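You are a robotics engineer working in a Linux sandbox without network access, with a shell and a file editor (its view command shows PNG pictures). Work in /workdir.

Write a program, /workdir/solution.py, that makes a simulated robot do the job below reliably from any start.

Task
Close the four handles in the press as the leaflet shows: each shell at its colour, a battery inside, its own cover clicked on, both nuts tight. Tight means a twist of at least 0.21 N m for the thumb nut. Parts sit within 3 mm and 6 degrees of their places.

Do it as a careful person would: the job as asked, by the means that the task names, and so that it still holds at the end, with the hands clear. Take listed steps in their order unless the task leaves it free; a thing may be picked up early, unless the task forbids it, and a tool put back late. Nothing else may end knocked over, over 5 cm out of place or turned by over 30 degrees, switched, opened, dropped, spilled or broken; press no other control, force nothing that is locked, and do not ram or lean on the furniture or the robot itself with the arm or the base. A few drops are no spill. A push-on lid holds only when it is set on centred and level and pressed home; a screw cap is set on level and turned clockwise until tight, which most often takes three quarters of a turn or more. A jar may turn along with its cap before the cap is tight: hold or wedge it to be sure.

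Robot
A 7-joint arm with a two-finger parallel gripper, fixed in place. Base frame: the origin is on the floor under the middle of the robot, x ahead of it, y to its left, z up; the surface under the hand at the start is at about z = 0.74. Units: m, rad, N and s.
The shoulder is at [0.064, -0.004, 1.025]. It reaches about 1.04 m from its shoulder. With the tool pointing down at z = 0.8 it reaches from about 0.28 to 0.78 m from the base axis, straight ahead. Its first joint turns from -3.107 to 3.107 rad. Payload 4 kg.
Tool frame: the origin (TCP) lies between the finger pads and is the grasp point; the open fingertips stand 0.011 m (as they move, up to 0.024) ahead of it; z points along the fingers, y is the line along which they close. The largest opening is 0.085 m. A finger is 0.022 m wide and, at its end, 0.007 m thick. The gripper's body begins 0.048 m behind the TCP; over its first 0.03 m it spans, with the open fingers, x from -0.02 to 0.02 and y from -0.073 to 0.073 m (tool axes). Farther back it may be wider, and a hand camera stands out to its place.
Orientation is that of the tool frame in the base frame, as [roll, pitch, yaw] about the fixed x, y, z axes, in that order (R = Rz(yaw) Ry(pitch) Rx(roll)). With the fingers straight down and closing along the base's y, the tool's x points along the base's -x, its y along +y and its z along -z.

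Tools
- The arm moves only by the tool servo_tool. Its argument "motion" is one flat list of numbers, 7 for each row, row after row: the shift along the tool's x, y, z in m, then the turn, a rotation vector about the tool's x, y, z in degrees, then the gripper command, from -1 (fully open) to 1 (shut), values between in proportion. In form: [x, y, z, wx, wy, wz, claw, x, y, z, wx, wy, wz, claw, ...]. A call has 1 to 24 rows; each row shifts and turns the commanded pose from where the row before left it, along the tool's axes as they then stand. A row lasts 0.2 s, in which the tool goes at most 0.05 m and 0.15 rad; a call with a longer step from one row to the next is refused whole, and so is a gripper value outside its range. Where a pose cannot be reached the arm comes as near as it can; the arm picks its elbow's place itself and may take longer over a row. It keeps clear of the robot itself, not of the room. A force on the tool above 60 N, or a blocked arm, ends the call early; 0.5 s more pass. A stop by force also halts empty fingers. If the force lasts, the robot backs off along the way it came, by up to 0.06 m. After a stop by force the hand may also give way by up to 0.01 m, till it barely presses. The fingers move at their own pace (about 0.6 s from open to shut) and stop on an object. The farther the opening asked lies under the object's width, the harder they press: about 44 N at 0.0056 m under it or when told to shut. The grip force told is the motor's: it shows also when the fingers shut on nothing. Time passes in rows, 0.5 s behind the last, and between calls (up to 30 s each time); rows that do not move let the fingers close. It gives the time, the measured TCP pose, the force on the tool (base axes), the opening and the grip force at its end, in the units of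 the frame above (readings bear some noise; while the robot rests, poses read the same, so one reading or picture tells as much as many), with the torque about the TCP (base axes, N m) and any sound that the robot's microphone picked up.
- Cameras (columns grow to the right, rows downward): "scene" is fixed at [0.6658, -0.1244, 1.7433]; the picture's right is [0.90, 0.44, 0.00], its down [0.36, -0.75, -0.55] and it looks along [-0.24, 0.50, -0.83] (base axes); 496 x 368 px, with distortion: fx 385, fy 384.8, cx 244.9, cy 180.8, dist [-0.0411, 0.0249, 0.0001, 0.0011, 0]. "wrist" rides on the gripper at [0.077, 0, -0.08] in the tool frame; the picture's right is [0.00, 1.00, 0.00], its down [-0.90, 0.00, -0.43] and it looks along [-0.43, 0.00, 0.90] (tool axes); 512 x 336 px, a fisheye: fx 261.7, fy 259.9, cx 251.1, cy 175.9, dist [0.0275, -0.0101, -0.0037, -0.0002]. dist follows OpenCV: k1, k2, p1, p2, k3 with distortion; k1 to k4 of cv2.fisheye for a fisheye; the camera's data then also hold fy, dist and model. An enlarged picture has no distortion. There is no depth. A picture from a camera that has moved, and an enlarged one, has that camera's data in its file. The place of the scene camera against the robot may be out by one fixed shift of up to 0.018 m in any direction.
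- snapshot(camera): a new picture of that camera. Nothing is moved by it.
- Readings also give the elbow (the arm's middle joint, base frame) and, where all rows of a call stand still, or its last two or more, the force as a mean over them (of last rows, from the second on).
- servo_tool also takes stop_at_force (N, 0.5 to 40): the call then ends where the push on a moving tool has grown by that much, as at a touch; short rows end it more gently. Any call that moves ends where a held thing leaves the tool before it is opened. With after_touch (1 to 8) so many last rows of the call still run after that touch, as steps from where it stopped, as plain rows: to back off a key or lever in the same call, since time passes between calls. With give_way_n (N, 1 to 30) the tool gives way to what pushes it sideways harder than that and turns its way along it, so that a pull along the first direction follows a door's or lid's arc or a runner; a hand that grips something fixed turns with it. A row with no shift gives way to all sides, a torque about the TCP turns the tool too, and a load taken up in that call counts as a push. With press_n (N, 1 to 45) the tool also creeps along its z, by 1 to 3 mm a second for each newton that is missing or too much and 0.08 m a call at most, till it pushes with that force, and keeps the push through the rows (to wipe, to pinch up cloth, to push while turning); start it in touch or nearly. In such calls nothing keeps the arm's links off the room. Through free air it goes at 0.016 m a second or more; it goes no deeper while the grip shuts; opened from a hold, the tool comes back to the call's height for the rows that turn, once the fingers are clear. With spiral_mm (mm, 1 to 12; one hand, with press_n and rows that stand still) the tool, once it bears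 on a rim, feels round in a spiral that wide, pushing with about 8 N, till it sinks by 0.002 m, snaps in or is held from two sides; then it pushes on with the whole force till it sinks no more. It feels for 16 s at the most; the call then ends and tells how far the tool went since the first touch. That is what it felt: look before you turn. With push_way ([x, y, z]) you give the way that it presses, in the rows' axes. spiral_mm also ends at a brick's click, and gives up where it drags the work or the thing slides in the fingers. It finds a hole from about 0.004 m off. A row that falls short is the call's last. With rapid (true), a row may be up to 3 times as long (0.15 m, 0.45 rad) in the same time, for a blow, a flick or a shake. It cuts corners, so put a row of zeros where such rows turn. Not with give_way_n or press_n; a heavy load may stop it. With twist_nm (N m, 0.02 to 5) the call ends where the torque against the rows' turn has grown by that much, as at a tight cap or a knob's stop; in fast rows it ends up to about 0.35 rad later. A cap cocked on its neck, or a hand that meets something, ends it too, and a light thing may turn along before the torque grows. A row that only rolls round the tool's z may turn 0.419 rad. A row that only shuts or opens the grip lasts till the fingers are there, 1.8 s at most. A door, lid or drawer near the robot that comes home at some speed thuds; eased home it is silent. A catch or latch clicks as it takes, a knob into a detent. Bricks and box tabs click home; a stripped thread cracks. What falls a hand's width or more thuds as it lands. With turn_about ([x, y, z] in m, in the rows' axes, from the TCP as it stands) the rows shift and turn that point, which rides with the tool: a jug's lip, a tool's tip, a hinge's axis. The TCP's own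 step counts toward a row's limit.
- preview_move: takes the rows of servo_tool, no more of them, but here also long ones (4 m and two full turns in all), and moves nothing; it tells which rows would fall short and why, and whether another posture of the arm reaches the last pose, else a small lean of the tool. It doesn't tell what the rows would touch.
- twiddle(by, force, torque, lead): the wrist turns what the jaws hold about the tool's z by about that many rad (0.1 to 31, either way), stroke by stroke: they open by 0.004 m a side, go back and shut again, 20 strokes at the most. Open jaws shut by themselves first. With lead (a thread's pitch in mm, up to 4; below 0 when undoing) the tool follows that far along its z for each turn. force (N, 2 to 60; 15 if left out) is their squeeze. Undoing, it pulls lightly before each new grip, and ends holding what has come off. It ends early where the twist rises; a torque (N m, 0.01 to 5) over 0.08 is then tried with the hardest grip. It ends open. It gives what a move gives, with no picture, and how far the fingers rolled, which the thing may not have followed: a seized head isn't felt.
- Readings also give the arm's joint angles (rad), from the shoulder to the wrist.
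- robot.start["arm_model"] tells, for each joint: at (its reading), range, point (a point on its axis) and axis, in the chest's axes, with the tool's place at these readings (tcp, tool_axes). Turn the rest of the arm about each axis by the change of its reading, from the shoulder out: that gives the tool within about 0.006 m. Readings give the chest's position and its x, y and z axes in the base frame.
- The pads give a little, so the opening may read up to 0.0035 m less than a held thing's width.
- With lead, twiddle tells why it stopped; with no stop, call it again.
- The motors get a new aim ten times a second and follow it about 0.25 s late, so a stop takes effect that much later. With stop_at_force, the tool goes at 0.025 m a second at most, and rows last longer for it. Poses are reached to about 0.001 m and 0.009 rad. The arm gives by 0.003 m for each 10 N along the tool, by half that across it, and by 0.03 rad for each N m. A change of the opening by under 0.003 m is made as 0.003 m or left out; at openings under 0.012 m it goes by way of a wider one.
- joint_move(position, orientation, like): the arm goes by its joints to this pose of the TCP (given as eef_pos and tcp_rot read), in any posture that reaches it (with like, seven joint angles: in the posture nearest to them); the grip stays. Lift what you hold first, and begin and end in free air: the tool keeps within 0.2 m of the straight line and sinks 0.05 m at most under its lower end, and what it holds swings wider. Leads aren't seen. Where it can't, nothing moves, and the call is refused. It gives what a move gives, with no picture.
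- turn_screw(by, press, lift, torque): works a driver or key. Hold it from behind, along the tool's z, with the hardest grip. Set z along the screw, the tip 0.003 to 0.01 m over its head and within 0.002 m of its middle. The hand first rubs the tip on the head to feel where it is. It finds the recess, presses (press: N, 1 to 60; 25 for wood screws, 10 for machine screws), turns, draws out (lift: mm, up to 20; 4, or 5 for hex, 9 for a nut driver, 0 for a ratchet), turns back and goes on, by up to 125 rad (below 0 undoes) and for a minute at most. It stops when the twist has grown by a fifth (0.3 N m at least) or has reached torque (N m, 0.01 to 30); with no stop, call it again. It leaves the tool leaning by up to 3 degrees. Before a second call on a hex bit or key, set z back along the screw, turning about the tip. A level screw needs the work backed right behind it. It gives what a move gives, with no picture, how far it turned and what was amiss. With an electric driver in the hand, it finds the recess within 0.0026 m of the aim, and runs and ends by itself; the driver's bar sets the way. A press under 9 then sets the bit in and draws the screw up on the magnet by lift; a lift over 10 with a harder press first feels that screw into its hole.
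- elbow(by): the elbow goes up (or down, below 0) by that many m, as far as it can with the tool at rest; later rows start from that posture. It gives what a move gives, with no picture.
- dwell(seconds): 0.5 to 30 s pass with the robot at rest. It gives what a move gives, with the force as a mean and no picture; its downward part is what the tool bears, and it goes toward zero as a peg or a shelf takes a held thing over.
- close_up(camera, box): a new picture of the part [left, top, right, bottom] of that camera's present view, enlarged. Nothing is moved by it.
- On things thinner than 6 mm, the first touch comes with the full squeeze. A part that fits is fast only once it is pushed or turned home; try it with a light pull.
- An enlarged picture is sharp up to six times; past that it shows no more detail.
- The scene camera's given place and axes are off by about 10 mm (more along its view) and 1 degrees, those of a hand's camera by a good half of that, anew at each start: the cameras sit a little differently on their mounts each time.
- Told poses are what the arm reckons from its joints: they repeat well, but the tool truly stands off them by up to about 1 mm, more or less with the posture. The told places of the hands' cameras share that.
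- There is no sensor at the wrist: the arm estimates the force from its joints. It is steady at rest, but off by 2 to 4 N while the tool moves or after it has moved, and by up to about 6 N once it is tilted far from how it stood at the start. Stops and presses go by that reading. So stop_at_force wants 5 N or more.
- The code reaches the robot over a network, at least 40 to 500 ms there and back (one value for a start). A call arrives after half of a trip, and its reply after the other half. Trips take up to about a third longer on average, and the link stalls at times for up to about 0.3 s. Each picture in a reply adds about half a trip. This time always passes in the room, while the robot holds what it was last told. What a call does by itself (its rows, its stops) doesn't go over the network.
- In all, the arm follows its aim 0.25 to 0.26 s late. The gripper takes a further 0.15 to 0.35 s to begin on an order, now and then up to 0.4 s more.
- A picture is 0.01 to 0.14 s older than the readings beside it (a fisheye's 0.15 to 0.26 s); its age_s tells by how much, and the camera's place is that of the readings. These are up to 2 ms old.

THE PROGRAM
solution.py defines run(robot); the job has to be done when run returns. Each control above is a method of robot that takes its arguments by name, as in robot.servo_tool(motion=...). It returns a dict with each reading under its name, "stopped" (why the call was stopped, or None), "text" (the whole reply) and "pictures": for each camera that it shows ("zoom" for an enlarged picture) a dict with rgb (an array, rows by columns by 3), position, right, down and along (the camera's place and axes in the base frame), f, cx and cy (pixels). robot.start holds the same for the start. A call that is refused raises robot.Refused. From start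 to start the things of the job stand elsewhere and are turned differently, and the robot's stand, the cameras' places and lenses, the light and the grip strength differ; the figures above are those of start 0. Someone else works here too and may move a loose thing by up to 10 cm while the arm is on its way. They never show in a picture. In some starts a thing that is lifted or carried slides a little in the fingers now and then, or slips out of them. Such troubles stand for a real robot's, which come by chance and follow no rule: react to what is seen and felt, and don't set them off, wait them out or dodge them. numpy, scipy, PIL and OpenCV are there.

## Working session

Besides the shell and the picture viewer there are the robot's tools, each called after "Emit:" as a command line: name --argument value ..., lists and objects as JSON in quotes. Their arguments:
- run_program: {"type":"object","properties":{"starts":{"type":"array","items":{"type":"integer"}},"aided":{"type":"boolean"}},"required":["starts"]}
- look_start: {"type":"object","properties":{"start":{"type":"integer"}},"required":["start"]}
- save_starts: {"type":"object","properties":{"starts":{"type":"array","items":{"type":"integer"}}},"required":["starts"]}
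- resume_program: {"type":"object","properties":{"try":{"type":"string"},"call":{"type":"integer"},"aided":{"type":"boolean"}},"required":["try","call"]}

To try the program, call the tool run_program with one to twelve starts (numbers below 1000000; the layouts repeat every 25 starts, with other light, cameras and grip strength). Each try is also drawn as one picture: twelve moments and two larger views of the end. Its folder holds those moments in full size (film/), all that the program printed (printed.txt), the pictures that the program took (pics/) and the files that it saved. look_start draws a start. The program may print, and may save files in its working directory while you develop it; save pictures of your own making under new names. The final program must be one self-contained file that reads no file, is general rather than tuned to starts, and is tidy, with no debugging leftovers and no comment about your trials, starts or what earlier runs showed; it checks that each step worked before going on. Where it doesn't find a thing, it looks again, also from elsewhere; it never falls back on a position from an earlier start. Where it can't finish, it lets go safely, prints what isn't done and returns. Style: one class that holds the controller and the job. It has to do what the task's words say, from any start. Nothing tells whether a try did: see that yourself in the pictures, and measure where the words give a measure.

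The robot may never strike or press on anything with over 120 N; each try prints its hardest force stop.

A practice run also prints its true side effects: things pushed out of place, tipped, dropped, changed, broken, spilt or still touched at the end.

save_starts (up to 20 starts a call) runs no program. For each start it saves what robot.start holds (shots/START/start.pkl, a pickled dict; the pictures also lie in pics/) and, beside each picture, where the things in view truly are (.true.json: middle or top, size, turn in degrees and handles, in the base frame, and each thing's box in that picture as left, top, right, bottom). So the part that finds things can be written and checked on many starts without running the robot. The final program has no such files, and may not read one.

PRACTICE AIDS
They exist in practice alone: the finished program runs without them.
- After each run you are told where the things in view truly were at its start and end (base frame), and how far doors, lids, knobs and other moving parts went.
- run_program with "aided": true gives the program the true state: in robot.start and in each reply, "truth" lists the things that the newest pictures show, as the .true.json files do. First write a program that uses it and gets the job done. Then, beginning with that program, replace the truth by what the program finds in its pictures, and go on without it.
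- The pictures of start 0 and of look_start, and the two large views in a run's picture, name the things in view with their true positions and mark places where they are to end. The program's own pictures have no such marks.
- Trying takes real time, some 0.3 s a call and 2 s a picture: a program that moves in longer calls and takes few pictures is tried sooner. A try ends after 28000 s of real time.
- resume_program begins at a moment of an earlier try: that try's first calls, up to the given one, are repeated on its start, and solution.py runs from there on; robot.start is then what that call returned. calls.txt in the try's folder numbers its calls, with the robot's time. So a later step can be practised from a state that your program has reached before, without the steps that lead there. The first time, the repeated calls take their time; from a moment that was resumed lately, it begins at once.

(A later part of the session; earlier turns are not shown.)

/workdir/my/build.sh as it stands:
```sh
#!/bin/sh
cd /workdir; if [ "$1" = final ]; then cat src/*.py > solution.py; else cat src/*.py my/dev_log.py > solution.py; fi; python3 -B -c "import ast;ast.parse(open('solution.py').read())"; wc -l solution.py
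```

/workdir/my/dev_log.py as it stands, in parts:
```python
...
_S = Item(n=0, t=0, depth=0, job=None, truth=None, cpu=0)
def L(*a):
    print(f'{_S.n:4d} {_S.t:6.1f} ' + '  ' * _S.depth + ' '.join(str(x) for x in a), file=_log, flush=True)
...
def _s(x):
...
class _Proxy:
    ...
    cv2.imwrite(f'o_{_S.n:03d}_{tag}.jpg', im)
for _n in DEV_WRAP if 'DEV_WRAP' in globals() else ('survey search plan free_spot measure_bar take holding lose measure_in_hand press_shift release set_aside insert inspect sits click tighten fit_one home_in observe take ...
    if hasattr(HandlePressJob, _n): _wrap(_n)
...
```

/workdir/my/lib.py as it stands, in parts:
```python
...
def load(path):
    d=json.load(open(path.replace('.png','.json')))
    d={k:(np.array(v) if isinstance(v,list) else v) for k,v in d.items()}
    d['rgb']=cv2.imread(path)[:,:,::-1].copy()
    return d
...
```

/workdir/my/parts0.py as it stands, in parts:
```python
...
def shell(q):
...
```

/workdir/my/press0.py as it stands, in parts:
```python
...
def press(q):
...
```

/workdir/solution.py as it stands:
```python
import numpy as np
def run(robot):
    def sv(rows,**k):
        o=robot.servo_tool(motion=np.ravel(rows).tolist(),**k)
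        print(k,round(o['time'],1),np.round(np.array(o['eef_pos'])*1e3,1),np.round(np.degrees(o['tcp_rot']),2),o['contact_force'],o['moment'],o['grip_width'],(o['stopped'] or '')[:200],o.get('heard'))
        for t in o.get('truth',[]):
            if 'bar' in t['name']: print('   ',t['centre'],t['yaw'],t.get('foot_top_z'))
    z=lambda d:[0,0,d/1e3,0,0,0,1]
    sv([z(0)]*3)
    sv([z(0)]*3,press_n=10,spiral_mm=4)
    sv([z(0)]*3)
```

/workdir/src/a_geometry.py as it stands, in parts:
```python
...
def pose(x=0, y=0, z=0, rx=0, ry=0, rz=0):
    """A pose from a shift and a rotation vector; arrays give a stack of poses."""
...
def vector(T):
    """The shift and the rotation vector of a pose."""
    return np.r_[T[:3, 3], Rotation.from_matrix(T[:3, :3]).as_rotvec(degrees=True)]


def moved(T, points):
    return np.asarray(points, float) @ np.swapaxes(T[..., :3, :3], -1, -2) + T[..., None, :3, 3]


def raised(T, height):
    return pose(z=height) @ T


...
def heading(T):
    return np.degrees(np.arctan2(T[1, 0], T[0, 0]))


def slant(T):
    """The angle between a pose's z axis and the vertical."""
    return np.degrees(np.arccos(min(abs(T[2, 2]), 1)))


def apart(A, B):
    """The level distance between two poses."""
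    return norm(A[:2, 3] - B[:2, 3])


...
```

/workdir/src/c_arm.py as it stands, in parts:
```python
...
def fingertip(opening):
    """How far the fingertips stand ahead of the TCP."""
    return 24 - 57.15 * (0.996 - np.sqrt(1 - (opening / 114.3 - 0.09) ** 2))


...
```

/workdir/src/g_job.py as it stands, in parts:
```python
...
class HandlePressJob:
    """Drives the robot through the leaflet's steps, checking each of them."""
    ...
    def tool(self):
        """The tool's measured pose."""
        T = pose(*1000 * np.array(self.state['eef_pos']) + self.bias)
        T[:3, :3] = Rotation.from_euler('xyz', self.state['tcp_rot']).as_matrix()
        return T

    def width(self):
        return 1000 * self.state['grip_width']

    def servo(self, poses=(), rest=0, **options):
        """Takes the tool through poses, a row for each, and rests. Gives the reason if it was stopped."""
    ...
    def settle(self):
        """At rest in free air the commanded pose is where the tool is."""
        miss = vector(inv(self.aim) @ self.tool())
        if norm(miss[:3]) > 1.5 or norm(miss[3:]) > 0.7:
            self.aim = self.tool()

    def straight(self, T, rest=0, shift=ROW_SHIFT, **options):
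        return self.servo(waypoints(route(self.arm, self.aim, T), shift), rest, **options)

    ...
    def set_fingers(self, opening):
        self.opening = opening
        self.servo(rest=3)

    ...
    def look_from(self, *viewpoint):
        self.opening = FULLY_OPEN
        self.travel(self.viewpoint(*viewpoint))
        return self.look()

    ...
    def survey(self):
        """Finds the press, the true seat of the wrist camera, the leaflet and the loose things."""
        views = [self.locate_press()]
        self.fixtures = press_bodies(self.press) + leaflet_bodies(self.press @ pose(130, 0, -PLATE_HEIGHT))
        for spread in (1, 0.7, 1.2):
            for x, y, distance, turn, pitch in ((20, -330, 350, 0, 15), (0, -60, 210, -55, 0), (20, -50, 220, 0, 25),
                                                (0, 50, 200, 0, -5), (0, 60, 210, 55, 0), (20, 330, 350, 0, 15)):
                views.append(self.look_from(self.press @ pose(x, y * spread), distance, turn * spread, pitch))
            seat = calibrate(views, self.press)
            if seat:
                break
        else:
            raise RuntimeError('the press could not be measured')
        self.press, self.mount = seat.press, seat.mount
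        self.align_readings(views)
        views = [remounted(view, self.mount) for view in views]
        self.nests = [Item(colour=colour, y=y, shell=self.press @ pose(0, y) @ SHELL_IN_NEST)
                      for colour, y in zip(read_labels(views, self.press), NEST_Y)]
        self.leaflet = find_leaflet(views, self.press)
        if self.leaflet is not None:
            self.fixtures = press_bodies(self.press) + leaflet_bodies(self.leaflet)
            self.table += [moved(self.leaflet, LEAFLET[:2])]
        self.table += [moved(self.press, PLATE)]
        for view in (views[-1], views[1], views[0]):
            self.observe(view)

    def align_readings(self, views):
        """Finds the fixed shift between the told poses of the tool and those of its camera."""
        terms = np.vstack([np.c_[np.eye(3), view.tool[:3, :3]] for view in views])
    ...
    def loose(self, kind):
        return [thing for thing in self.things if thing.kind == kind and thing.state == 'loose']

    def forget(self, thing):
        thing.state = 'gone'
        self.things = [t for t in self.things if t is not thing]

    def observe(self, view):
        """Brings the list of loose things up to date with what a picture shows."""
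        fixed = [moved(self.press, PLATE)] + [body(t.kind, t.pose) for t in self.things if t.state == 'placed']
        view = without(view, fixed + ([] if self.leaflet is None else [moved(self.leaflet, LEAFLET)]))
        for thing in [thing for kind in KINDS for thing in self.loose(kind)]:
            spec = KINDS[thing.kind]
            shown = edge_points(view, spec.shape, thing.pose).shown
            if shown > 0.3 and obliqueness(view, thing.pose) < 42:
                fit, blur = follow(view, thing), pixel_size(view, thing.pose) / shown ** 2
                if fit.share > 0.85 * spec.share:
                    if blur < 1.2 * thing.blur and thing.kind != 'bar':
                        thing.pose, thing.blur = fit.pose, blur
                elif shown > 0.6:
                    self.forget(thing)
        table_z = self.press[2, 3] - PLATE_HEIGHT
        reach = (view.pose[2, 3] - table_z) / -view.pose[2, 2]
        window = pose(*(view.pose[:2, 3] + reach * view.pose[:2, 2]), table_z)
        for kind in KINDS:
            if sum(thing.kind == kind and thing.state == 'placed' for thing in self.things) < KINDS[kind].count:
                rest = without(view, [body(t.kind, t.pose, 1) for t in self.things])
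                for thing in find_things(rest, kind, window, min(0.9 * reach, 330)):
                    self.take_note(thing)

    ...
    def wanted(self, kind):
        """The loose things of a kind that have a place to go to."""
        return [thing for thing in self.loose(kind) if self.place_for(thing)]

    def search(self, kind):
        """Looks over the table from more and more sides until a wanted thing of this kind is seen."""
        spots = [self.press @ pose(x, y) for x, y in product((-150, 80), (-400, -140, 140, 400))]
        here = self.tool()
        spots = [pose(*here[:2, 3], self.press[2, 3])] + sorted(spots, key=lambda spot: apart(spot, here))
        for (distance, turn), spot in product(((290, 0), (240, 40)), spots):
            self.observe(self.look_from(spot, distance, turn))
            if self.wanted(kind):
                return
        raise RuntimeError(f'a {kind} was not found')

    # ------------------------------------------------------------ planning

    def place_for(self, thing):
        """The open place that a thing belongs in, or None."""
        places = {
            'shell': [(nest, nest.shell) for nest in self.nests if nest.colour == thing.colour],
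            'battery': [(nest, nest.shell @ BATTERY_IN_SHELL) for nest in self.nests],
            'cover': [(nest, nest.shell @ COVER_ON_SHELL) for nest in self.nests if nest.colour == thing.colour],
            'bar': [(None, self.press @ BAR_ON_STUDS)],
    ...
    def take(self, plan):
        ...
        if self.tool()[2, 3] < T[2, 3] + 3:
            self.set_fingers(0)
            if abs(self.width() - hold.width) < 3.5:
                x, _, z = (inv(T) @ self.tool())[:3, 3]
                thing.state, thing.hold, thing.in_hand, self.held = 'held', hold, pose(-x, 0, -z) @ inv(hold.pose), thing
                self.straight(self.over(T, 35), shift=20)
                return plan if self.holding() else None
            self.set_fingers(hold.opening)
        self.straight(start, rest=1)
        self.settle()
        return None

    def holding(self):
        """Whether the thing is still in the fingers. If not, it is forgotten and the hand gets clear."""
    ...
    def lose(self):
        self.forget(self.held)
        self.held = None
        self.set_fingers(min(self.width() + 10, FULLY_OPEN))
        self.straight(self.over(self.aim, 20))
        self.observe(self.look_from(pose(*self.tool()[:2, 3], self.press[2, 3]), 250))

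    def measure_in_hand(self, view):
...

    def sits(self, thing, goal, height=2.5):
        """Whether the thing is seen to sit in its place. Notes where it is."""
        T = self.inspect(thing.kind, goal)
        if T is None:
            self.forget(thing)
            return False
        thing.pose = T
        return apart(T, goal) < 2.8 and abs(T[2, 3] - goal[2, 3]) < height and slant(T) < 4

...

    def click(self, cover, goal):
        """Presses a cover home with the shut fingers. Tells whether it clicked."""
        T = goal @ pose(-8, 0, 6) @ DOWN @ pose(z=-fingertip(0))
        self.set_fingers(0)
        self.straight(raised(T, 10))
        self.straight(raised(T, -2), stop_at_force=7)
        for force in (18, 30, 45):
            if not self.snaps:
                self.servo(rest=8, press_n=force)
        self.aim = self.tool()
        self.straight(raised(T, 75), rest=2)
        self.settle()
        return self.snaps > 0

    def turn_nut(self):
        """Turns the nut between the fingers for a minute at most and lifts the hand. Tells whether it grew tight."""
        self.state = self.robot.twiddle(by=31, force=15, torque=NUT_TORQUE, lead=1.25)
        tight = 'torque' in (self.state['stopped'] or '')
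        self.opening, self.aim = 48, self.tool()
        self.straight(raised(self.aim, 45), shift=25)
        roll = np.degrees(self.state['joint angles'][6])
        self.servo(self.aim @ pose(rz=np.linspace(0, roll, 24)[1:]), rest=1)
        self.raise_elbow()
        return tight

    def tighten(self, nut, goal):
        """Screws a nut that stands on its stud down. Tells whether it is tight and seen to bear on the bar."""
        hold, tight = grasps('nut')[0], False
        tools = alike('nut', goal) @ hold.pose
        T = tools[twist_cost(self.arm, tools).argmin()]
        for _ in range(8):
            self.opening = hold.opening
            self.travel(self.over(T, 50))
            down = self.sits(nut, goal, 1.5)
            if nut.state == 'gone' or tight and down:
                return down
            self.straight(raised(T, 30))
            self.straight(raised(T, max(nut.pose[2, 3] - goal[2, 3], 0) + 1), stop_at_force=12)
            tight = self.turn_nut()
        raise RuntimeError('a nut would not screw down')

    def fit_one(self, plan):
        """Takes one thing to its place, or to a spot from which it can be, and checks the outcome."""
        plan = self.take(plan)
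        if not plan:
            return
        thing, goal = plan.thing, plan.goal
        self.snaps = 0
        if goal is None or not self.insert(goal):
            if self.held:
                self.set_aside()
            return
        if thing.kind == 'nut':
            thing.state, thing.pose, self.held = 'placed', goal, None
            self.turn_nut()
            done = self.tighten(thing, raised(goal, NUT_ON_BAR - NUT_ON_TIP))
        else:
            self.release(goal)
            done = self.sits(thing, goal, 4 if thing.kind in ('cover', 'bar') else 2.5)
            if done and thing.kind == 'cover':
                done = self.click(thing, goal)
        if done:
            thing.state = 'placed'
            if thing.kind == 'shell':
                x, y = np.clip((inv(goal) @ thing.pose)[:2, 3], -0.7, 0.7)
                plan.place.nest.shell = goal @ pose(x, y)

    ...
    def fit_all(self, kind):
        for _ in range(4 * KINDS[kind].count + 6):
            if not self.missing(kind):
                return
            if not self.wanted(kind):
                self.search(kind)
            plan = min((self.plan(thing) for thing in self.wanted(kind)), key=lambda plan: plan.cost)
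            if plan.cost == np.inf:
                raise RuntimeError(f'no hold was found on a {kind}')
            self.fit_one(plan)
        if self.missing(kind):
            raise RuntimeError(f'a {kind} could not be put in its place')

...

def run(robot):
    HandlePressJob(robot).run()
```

```bash
cd /workdir; python3 - <<'E'
def sub(f,a,b):
    s=open(f).read(); assert s.count(a)==1,(f,a,s.count(a)); open(f,'w').write(s.replace(a,b))
g='src/g_job.py'
s=open(g).read()
i=s.index('    def click('); j=s.index('    def turn_nut(')
open(g,'w').write(s[:i]+'''    def touch(self, point):
        """Sets the shut fingertips down on a point and gives the tool's pose there."""
        T = pose(*point[:3, 3], rz=heading(self.press)) @ DOWN @ pose(z=-fingertip(0))
        self.set_fingers(0)
        self.straight(raised(T, 10))
        self.straight(raised(T, -2), stop_at_force=7)
        return T

    def lift_off(self, T):
        self.aim = self.tool()
        self.straight(T, rest=2)
        self.settle()

    def slide(self, battery, goal):
        """Draws a battery to the middle of its pocket with the fingertips."""
        T = self.touch(raised(battery.pose, 24))
        self.servo(rest=3, press_n=8)
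        self.servo([pose(*1.1 * (goal - battery.pose)[:2, 3]) @ self.aim], rest=2, press_n=8)
        self.lift_off(raised(T, 20))
        self.opening = 48
        self.lift_off(raised(T, 45))

    def click(self, goal):
        """Presses a cover home with the fingertips. Tells whether it clicked."""
        T = self.touch(goal @ pose(-8, 0, 6))
        for force in (18, 30, 45):
            if not self.snaps:
                self.servo(rest=8, press_n=force)
        self.lift_off(raised(T, 75))
        return self.snaps > 0

'''+s[j:])
sub(g,"self.click(thing, goal)","self.click(goal)")
d='my/dev_log.py'
s=open(d).read()
i=s.index('def run(robot):')
open(d,'w').write(s[:i]+'''def _dump(job, name): _pk.dump({k: v for k, v in vars(job).items() if k not in ('robot', 'state')}, open(name, 'wb'))
def _saver(name):
    f = getattr(HandlePressJob, name)
    def g(self, *a, **k):
        _dump(self, f's_{_S.n:03d}.pkl'); return f(self, *a, **k)
    setattr(HandlePressJob, name, g)
_saver('fit_one')
def run(robot):
    if 'RESUME' in globals():
        import base64, zlib
        job = HandlePressJob.__new__(HandlePressJob); job.robot, job.state = _Proxy(robot), robot.start
        vars(job).update(_pk.loads(zlib.decompress(base64.b64decode(RESUME)))); _S.job = job; _S.n = RESUME_N
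        st = dict(robot.start); st['pictures'] = {'wrist': vars(job).pop('_lens')}; job.robot.start = st
        if RESUME_END: job.aim = job.tool(); job.opening = job.width()
        job.survey = lambda: None
    else:
        job = HandlePressJob(_Proxy(robot)); _S.job = job
    try: TEST(job) if 'TEST' in globals() else job.run()
    except Exception:
        L(_tb.format_exc()); print(_tb.format_exc()[-600:])
    finally:
        L('press', None if job.press is None else vector(job.press), 'mount', vector(job.mount), 'bias', job.bias)
        for t in job.things: L(_s(t))
        _dump(job, 'job.pkl')
''')
sub(d,"sits click tighten fit_one home_in","sits click slide tighten fit_one")
E
cat > my/rs.py <<'E'
# rs.py RUN N [test.py] : build a solution that goes on from call N of RUN (state s_N.pkl, else the end state)
import sys,os,pickle,zlib,base64,glob,json,cv2,numpy as np
run,n=sys.argv[1],int(sys.argv[2]);d=f'/workdir/runs/{run}'
f=f'{d}/s_{n:03d}.pkl';end=not os.path.exists(f)
st=pickle.load(open(f'{d}/job.pkl' if end else f,'rb'))
if '_lens' not in st:
    r=d
    p=sorted(glob.glob(f'{d}/pics/*wrist.json'))[0];lens=json.load(open(p));lens['rgb']=np.zeros_like(cv2.imread(p[:-5]+'.png'));st['_lens']=lens
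os.system('/workdir/my/build.sh')
with open('/workdir/solution.py','a') as o:
    o.write(f'\nRESUME={base64.b64encode(zlib.compress(pickle.dumps(st)))!r}\nRESUME_N={n}\nRESUME_END={end}\n')
    if len(sys.argv)>3: o.write(open(sys.argv[3]).read())
print('end state' if end else 'saved state')
E
cat > /tmp/t.py <<'E'
def TEST(job):
    nest=job.nests[1];goal=nest.shell@BATTERY_IN_SHELL
    b=Item(kind='battery',colour='black',state='loose',pose=goal,spoilt=[])
    for t in list(job.things):
        if t.kind in('cover','bar','nut'): job.forget(t)
    for dx in (0,2.5,-2.5,0):
        job.sits(b,goal); job.slide(b,goal@pose(dx))
    job.sits(b,goal)
E
python3 my/rs.py 011_start4 129 /tmp/t.py
```

```text
1451 solution.py
end state
```

Emit:
resume_program --try "011_start4" --call 129

```text
start 4: the program crashed; ended at 301 s after 33 calls; force stops 0; side effects: none; picture: runs/014_start4/film.png
truly, at the start (base frame, m): pink handle shell middle [0.321, 0.664, 0.754], turned 29.0 degrees; battery pack middle [0.071, 0.457, 0.752], turned -75.0 degrees; green handle shell middle [0.159, 0.564, 0.754], turned 45.0 degrees; battery pack middle [0.5, 0.521, 0.752], turned -89.0 degrees; yellow handle shell middle [0.198, 0.725, 0.754], turned -91.0 degrees; battery pack middle [0.443, 0.155, 0.752], turned 69.0 degrees; blue handle shell middle [0.031, 0.686, 0.754], turned -146.0 degrees; battery pack middle [0.562, 0.013, 0.752], turned 136.0 degrees; clamp bar middle [0.277, 0.327, 0.748], turned -36.0 degrees; pink handle cover middle [0.588, 0.177, 0.756], turned 46.0 degrees; green handle cover middle [0.687, 0.28, 0.756], turned 46.0 degrees; yellow handle cover middle [0.533, 0.229, 0.756], turned 46.0 degrees; blue handle cover middle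 [0.633, 0.333, 0.756], turned 46.0 degrees; thumb nut middle [0.091, 0.758, 0.748], turned -131.0 degrees; thumb nut middle [0.68, 0.037, 0.748], turned 44.0 degrees
truly, at the end (base frame, m): pink handle shell middle [0.345, 0.522, 0.768], turned 45.0 degrees; battery pack middle [0.481, 0.362, 0.768], turned -135.0 degrees; green handle shell middle [0.395, 0.472, 0.768], turned 45.0 degrees; battery pack middle [0.432, 0.411, 0.768], turned -135.0 degrees; yellow handle shell middle [0.444, 0.424, 0.768], turned 45.0 degrees; battery pack middle [0.443, 0.155, 0.752], turned 69.0 degrees; blue handle shell middle [0.494, 0.374, 0.768], turned 45.0 degrees; battery pack middle [0.562, 0.013, 0.752], turned 136.0 degrees; clamp bar middle [0.277, 0.327, 0.748], turned -36.0 degrees; pink handle cover middle [0.588, 0.177, 0.756], turned 46.0 degrees; green handle cover middle [0.687, 0.28, 0.756], turned 46.0 degrees; yellow handle cover middle [0.533, 0.229, 0.756], turned 46.0 degrees; blue handle cover middle [0.633, 0.333, 0.756], turned 46.0 degrees; thumb nut middle [0.091, 0.758, 0.748], turned -131.0 degrees; thumb nut middle [0.68, 0.037, 0.748], turned 44.0 degrees; cover rest middle [0.611, 0.256, 0.746], turned -44.0 degrees
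Traceback (most recent call last):
  File "solution.py", line 1451, in run
    _dump(job, 'job.pkl')
    ~~~~~^^^^^^^^^^^^^^^^
  File "solution.py", line 1428, in _dump
    def _dump(job, name): _pk.dump({k: v for k, v in vars(job).items() if k not in ('robot', 'state')}, open(name, 'wb'))
                          ~~~~~~~~^^^^^^^^^^^^^^^^^^^^^^^^^^^^^^^^^^^^^^^^^^^^^^^^^^^^^^^^^^^^^^^^^^^^^^^^^^^^^^^^^^^^^^^
AttributeError: Can't get local object 'run.<locals>.<lambda>'
```

```bash
cd /workdir; my/lg 014_start4 0 145; grep inspect runs/014_start4/log.txt
```

```text
 129 0.0 forget <black nut gone [ -4. 158.1 50.1 0. 0. -45. ]>
 129 0.0 forget <green cover gone [ 6.8 34.4 28. 0.2 -1. -0.1]>
 129 0.0 forget <pink cover gone [ 6.9 105. 28. -0.1 -1. -0.2]>
 129 0.0 forget <yellow cover gone [ 6.2 -35. 28.1 0. -0.8 -0. ]>
 129 0.0 forget <blue cover gone [ 6. -105.1 27.9 0.1 -0.6 -0.3]>
 129 0.0 forget <black nut gone [ -3.9 -158.1 50.2 0. 0. -15. ]>
 129 0.0 forget <red bar gone [-3.9 0. 33. 0. 0. 90.1]>
 130 0.0 press_shift [-0.3 -0.3 0.1 0. 0. 0. ]
 130 0.0 inspect battery [-2.7 -0. 0.2 0.1 0.1 -0.3] share=1.00 shown=1.00 (0.2s)
 130 0.0 < sits True (0.2s)
 130 0.0 > slide <black battery loose [-11.6 -34.8 1.8 0.1 0.1 -0.3]> [ -8.9 -34.8 1.6 0. 0. 0. ]
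 131 262.9 . servo 3 [ -8.8 -35.1 95.8 -0.2 -0.4 0. ] w=0.0 F=[-0.3 -0.1 -0.1] q3=0.43 q7=0.21
 132 264.1 . servo 3 [-12.5 -35. 59.6 0.1 0. -0. ] w=0.0 F=[-0.1 1. 0.2] q3=0.40 q7=0.23
 133 265.1 . servo 2 {'stop_at_force': 7} [-12.1 -34.6 49.6 0.2 -0.1 -0. ] w=0.0 F=[-2. 0.5 4.6] q3=0.39 q7=0.23
 134 266.3 . servo 3 {'press_n': 8} [-12. -34.5 49.5 0.2 0. -0. ] w=0.0 F=[-3. -1.6 9. ] q3=0.39 q7=0.23
 135 267.5 . servo 3 {'press_n': 8} [ -9.1 -34. 49.6 0.1 -0.1 0.1] w=0.0 F=[-2.1 -1.2 7.7] q3=0.39 q7=0.23
 136 269.1 . servo 5 [-11.5 -35.3 65.8 -0.2 0.3 0. ] w=0.0 F=[-0.8 0.1 0. ] q3=0.40 q7=0.21
 137 270.7 . servo 5 [-11.8 -35.2 95.2 0.1 0.1 -0. ] w=48.3 F=[-0.1 0.6 -0.8] q3=0.41 q7=0.20
 137 270.7 < slide None (0.0s)
 138 270.7 press_shift [-0.1 -0.1 0.4 0. 0. -0. ]
 138 270.7 inspect battery [-0. 0.1 0.2 -0.1 0.1 -0.3] share=1.00 shown=1.00 (0.1s)
 138 270.7 < sits True (0.1s)
 138 270.7 > slide <black battery loose [ -8.9 -34.8 1.8 -0.1 0.1 -0.3]> [ -6.4 -34.8 1.6 0. 0. 0. ]
 139 272.6 . servo 3 [-11.9 -35.3 95. 0.1 0.1 -0. ] w=0.0 F=[-0.2 0.4 -0.8] q3=0.41 q7=0.20
 140 273.8 . servo 3 [ -9. -34.9 59.4 0.2 0.2 -0. ] w=0.0 F=[0.3 0.4 1. ] q3=0.39 q7=0.21
 141 274.9 . servo 2 {'stop_at_force': 7} [ -8.9 -35.1 49.6 0.2 0.1 -0. ] w=0.0 F=[-0.8 0.3 4.9] q3=0.38 q7=0.22
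 142 276.1 . servo 3 {'press_n': 8} [ -8.9 -35.1 49.5 0.2 0. -0. ] w=0.0 F=[-1.5 -0.5 8.4] q3=0.38 q7=0.22
 143 277.2 . servo 3 {'press_n': 8} [ -7.1 -35.3 49.5 0.2 0.1 -0. ] w=0.0 F=[-2.5 -1.8 8.6] q3=0.38 q7=0.22
 144 278.8 . servo 5 [ -8.3 -34.2 66.5 0.2 0.1 -0. ] w=0.0 F=[ 0.1 1. -0.9] q3=0.38 q7=0.21
 145 280.4 . servo 5 [ -8.4 -35.1 95.3 -0.2 -0.2 0. ] w=48.9 F=[-1. 0.4 -0.4] q3=0.39 q7=0.19
 145 280.4 < slide None (0.0s)
 130    0.0   inspect battery [-2.7 -0.   0.2  0.1  0.1 -0.3] share=1.00 shown=1.00 (0.2s)
 138  270.7   inspect battery [-0.   0.1  0.2 -0.1  0.1 -0.3] share=1.00 shown=1.00 (0.1s)
 146  280.4   inspect battery [ 1.7 -0.1  0.1 -0.3  0.2 -0.2] share=1.00 shown=1.00 (0.1s)
 154  290.3   inspect battery [-0.3  0.1  0.2 -0.   0.  -0.3] share=1.00 shown=1.00 (0.1s)
 162  300.4   inspect battery [-0.2  0.1  0.2 -0.   0.1 -0.3] share=1.00 shown=1.00 (0.1s)
```

```bash
cd /workdir; python3 - <<'E'
def sub(f,a,b):
    s=open(f).read(); assert s.count(a)==1,(f,a,s.count(a)); open(f,'w').write(s.replace(a,b))
def cut(f,a,b,new):
    s=open(f).read(); i=s.index(a); j=s.index(b,i); open(f,'w').write(s[:i]+new+s[j:])
g='src/g_job.py'
sub('my/dev_log.py',"if k not in ('robot', 'state')}","if k not in ('robot', 'state', 'survey')}")
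cut(g,'    def touch(','    def turn_nut(','''    def touch(self, point):
        """Sets the shut fingertips down on a point."""
        T = pose(*point[:3, 3], rz=heading(self.press)) @ DOWN @ pose(z=-fingertip(0))
        self.set_fingers(0)
        self.straight(raised(T, 10))
        self.straight(raised(T, -2), stop_at_force=7)

    def rise(self, height):
        self.aim = self.tool()
        self.straight(raised(self.aim, height), rest=2, shift=25)
        self.settle()

    def centre(self, battery, goal):
        """Draws a battery to the middle of its pocket with the fingertips. Tells whether it lies there."""
        for _ in range(3):
            if apart(battery.pose, goal) > 1.6:
                self.touch(raised(battery.pose, 24))
                self.servo(rest=3, press_n=8)
                self.servo([pose(*1.1 * (goal - battery.pose)[:2, 3]) @ self.aim], rest=2, press_n=8)
                self.rise(45)
                self.set_fingers(48)
                if not self.sits(battery, goal):
                    return False
        return True

    def click(self, goal):
        """Presses a cover home with the fingertips. Tells whether it clicked."""
        self.touch(goal @ pose(-8, 0, 6))
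        for force in (18, 30, 45):
            if not self.snaps:
                self.servo(rest=8, press_n=force)
        self.rise(60)
        return self.snaps > 0

''')
sub(g,'''    def sits(self, thing, goal, height=2.5):''','''    def sits(self, thing, goal):''')
sub(g,'''        return apart(T, goal) < 2.8 and abs(T[2, 3] - goal[2, 3]) < height and slant(T) < 4''',
'''        play, height = {'battery': (5, 2.5), 'cover': (2.8, 4), 'bar': (2.8, 4), 'nut': (2.8, 1.5)}.get(thing.kind, (2.8, 2.5))
        return apart(T, goal) < play and abs(T[2, 3] - goal[2, 3]) < height and slant(T) < 4''')
sub(g,"self.sits(nut, goal, 1.5)","self.sits(nut, goal)")
sub(g,'''            done = self.sits(thing, goal, 4 if thing.kind in ('cover', 'bar') else 2.5)
''','''            done = self.sits(thing, goal)
            if done and thing.kind == 'battery':
                done = self.centre(thing, goal)
''')
sub(g,'''            plan = min((self.plan(thing) for thing in self.wanted(kind)), key=lambda plan: plan.cost)
''','''            astray = [thing for thing in self.wanted(kind) if self.on_press(thing.pose)]
            plan = min(map(self.plan, astray or self.wanted(kind)), key=lambda plan: plan.cost)
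''')
sub(g,'''            if not self.wanted(kind):
                self.search(kind)
''','''            if not self.search(lambda: self.wanted(kind)):
                raise RuntimeError(f'a {kind} was not found')
''')
cut(g,'    def search(','    # ------------------------------------------------------------ planning','''    def on_press(self, T):
        return (abs(moved(inv(self.press), T[:3, 3])[0, :2]) < PLATE[2, :2]).all()

    def look_round(self, T):
        self.observe(self.look_from(pose(*T[:2, 3], self.press[2, 3]), 270))

    def search(self, enough):
        """Looks over the table from more and more sides until enough is seen. Tells whether it was."""
        places = ((-150, 380), (-170, 130), (-170, -130), (-150, -380), (80, -400), (100, -140), (100, 140), (80, 400))
        for (distance, turn), place in product(((290, 0), (240, 40)), places):
            if not enough():
                self.observe(self.look_from(self.press @ pose(*place), distance, turn))
        return bool(enough())

''')
sub(g,'''            self.observe(view)

    def align''','''            self.observe(view)
        self.search(lambda: all(len(self.loose(kind)) >= KINDS[kind].count for kind in KINDS))

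    def align''')
sub(g,'''            self.forget(thing)
            return None
        thing.pose = fit.pose''','''            self.forget(thing)
            self.look_round(thing.pose)
            return None
        thing.pose = fit.pose''')
sub(g,'''        self.straight(start, rest=1)
        self.settle()
        return None
''','''        self.straight(start, rest=1)
        self.settle()
        self.look_round(thing.pose)
        return None
''')
sub(g,"        self.observe(self.look_from(pose(*self.tool()[:2, 3], self.press[2, 3]), 250))\n","        self.look_round(self.aim)\n")
sub(g,"""        self.opening, self.aim = 48, self.tool()
        self.straight(raised(self.aim, 45), shift=25)
""","""        self.opening = 48
        self.rise(45)
""")
sub('my/dev_log.py',"sits click slide tighten","sits click centre tighten")
E
my/build.sh
```

```text
1464 solution.py
```

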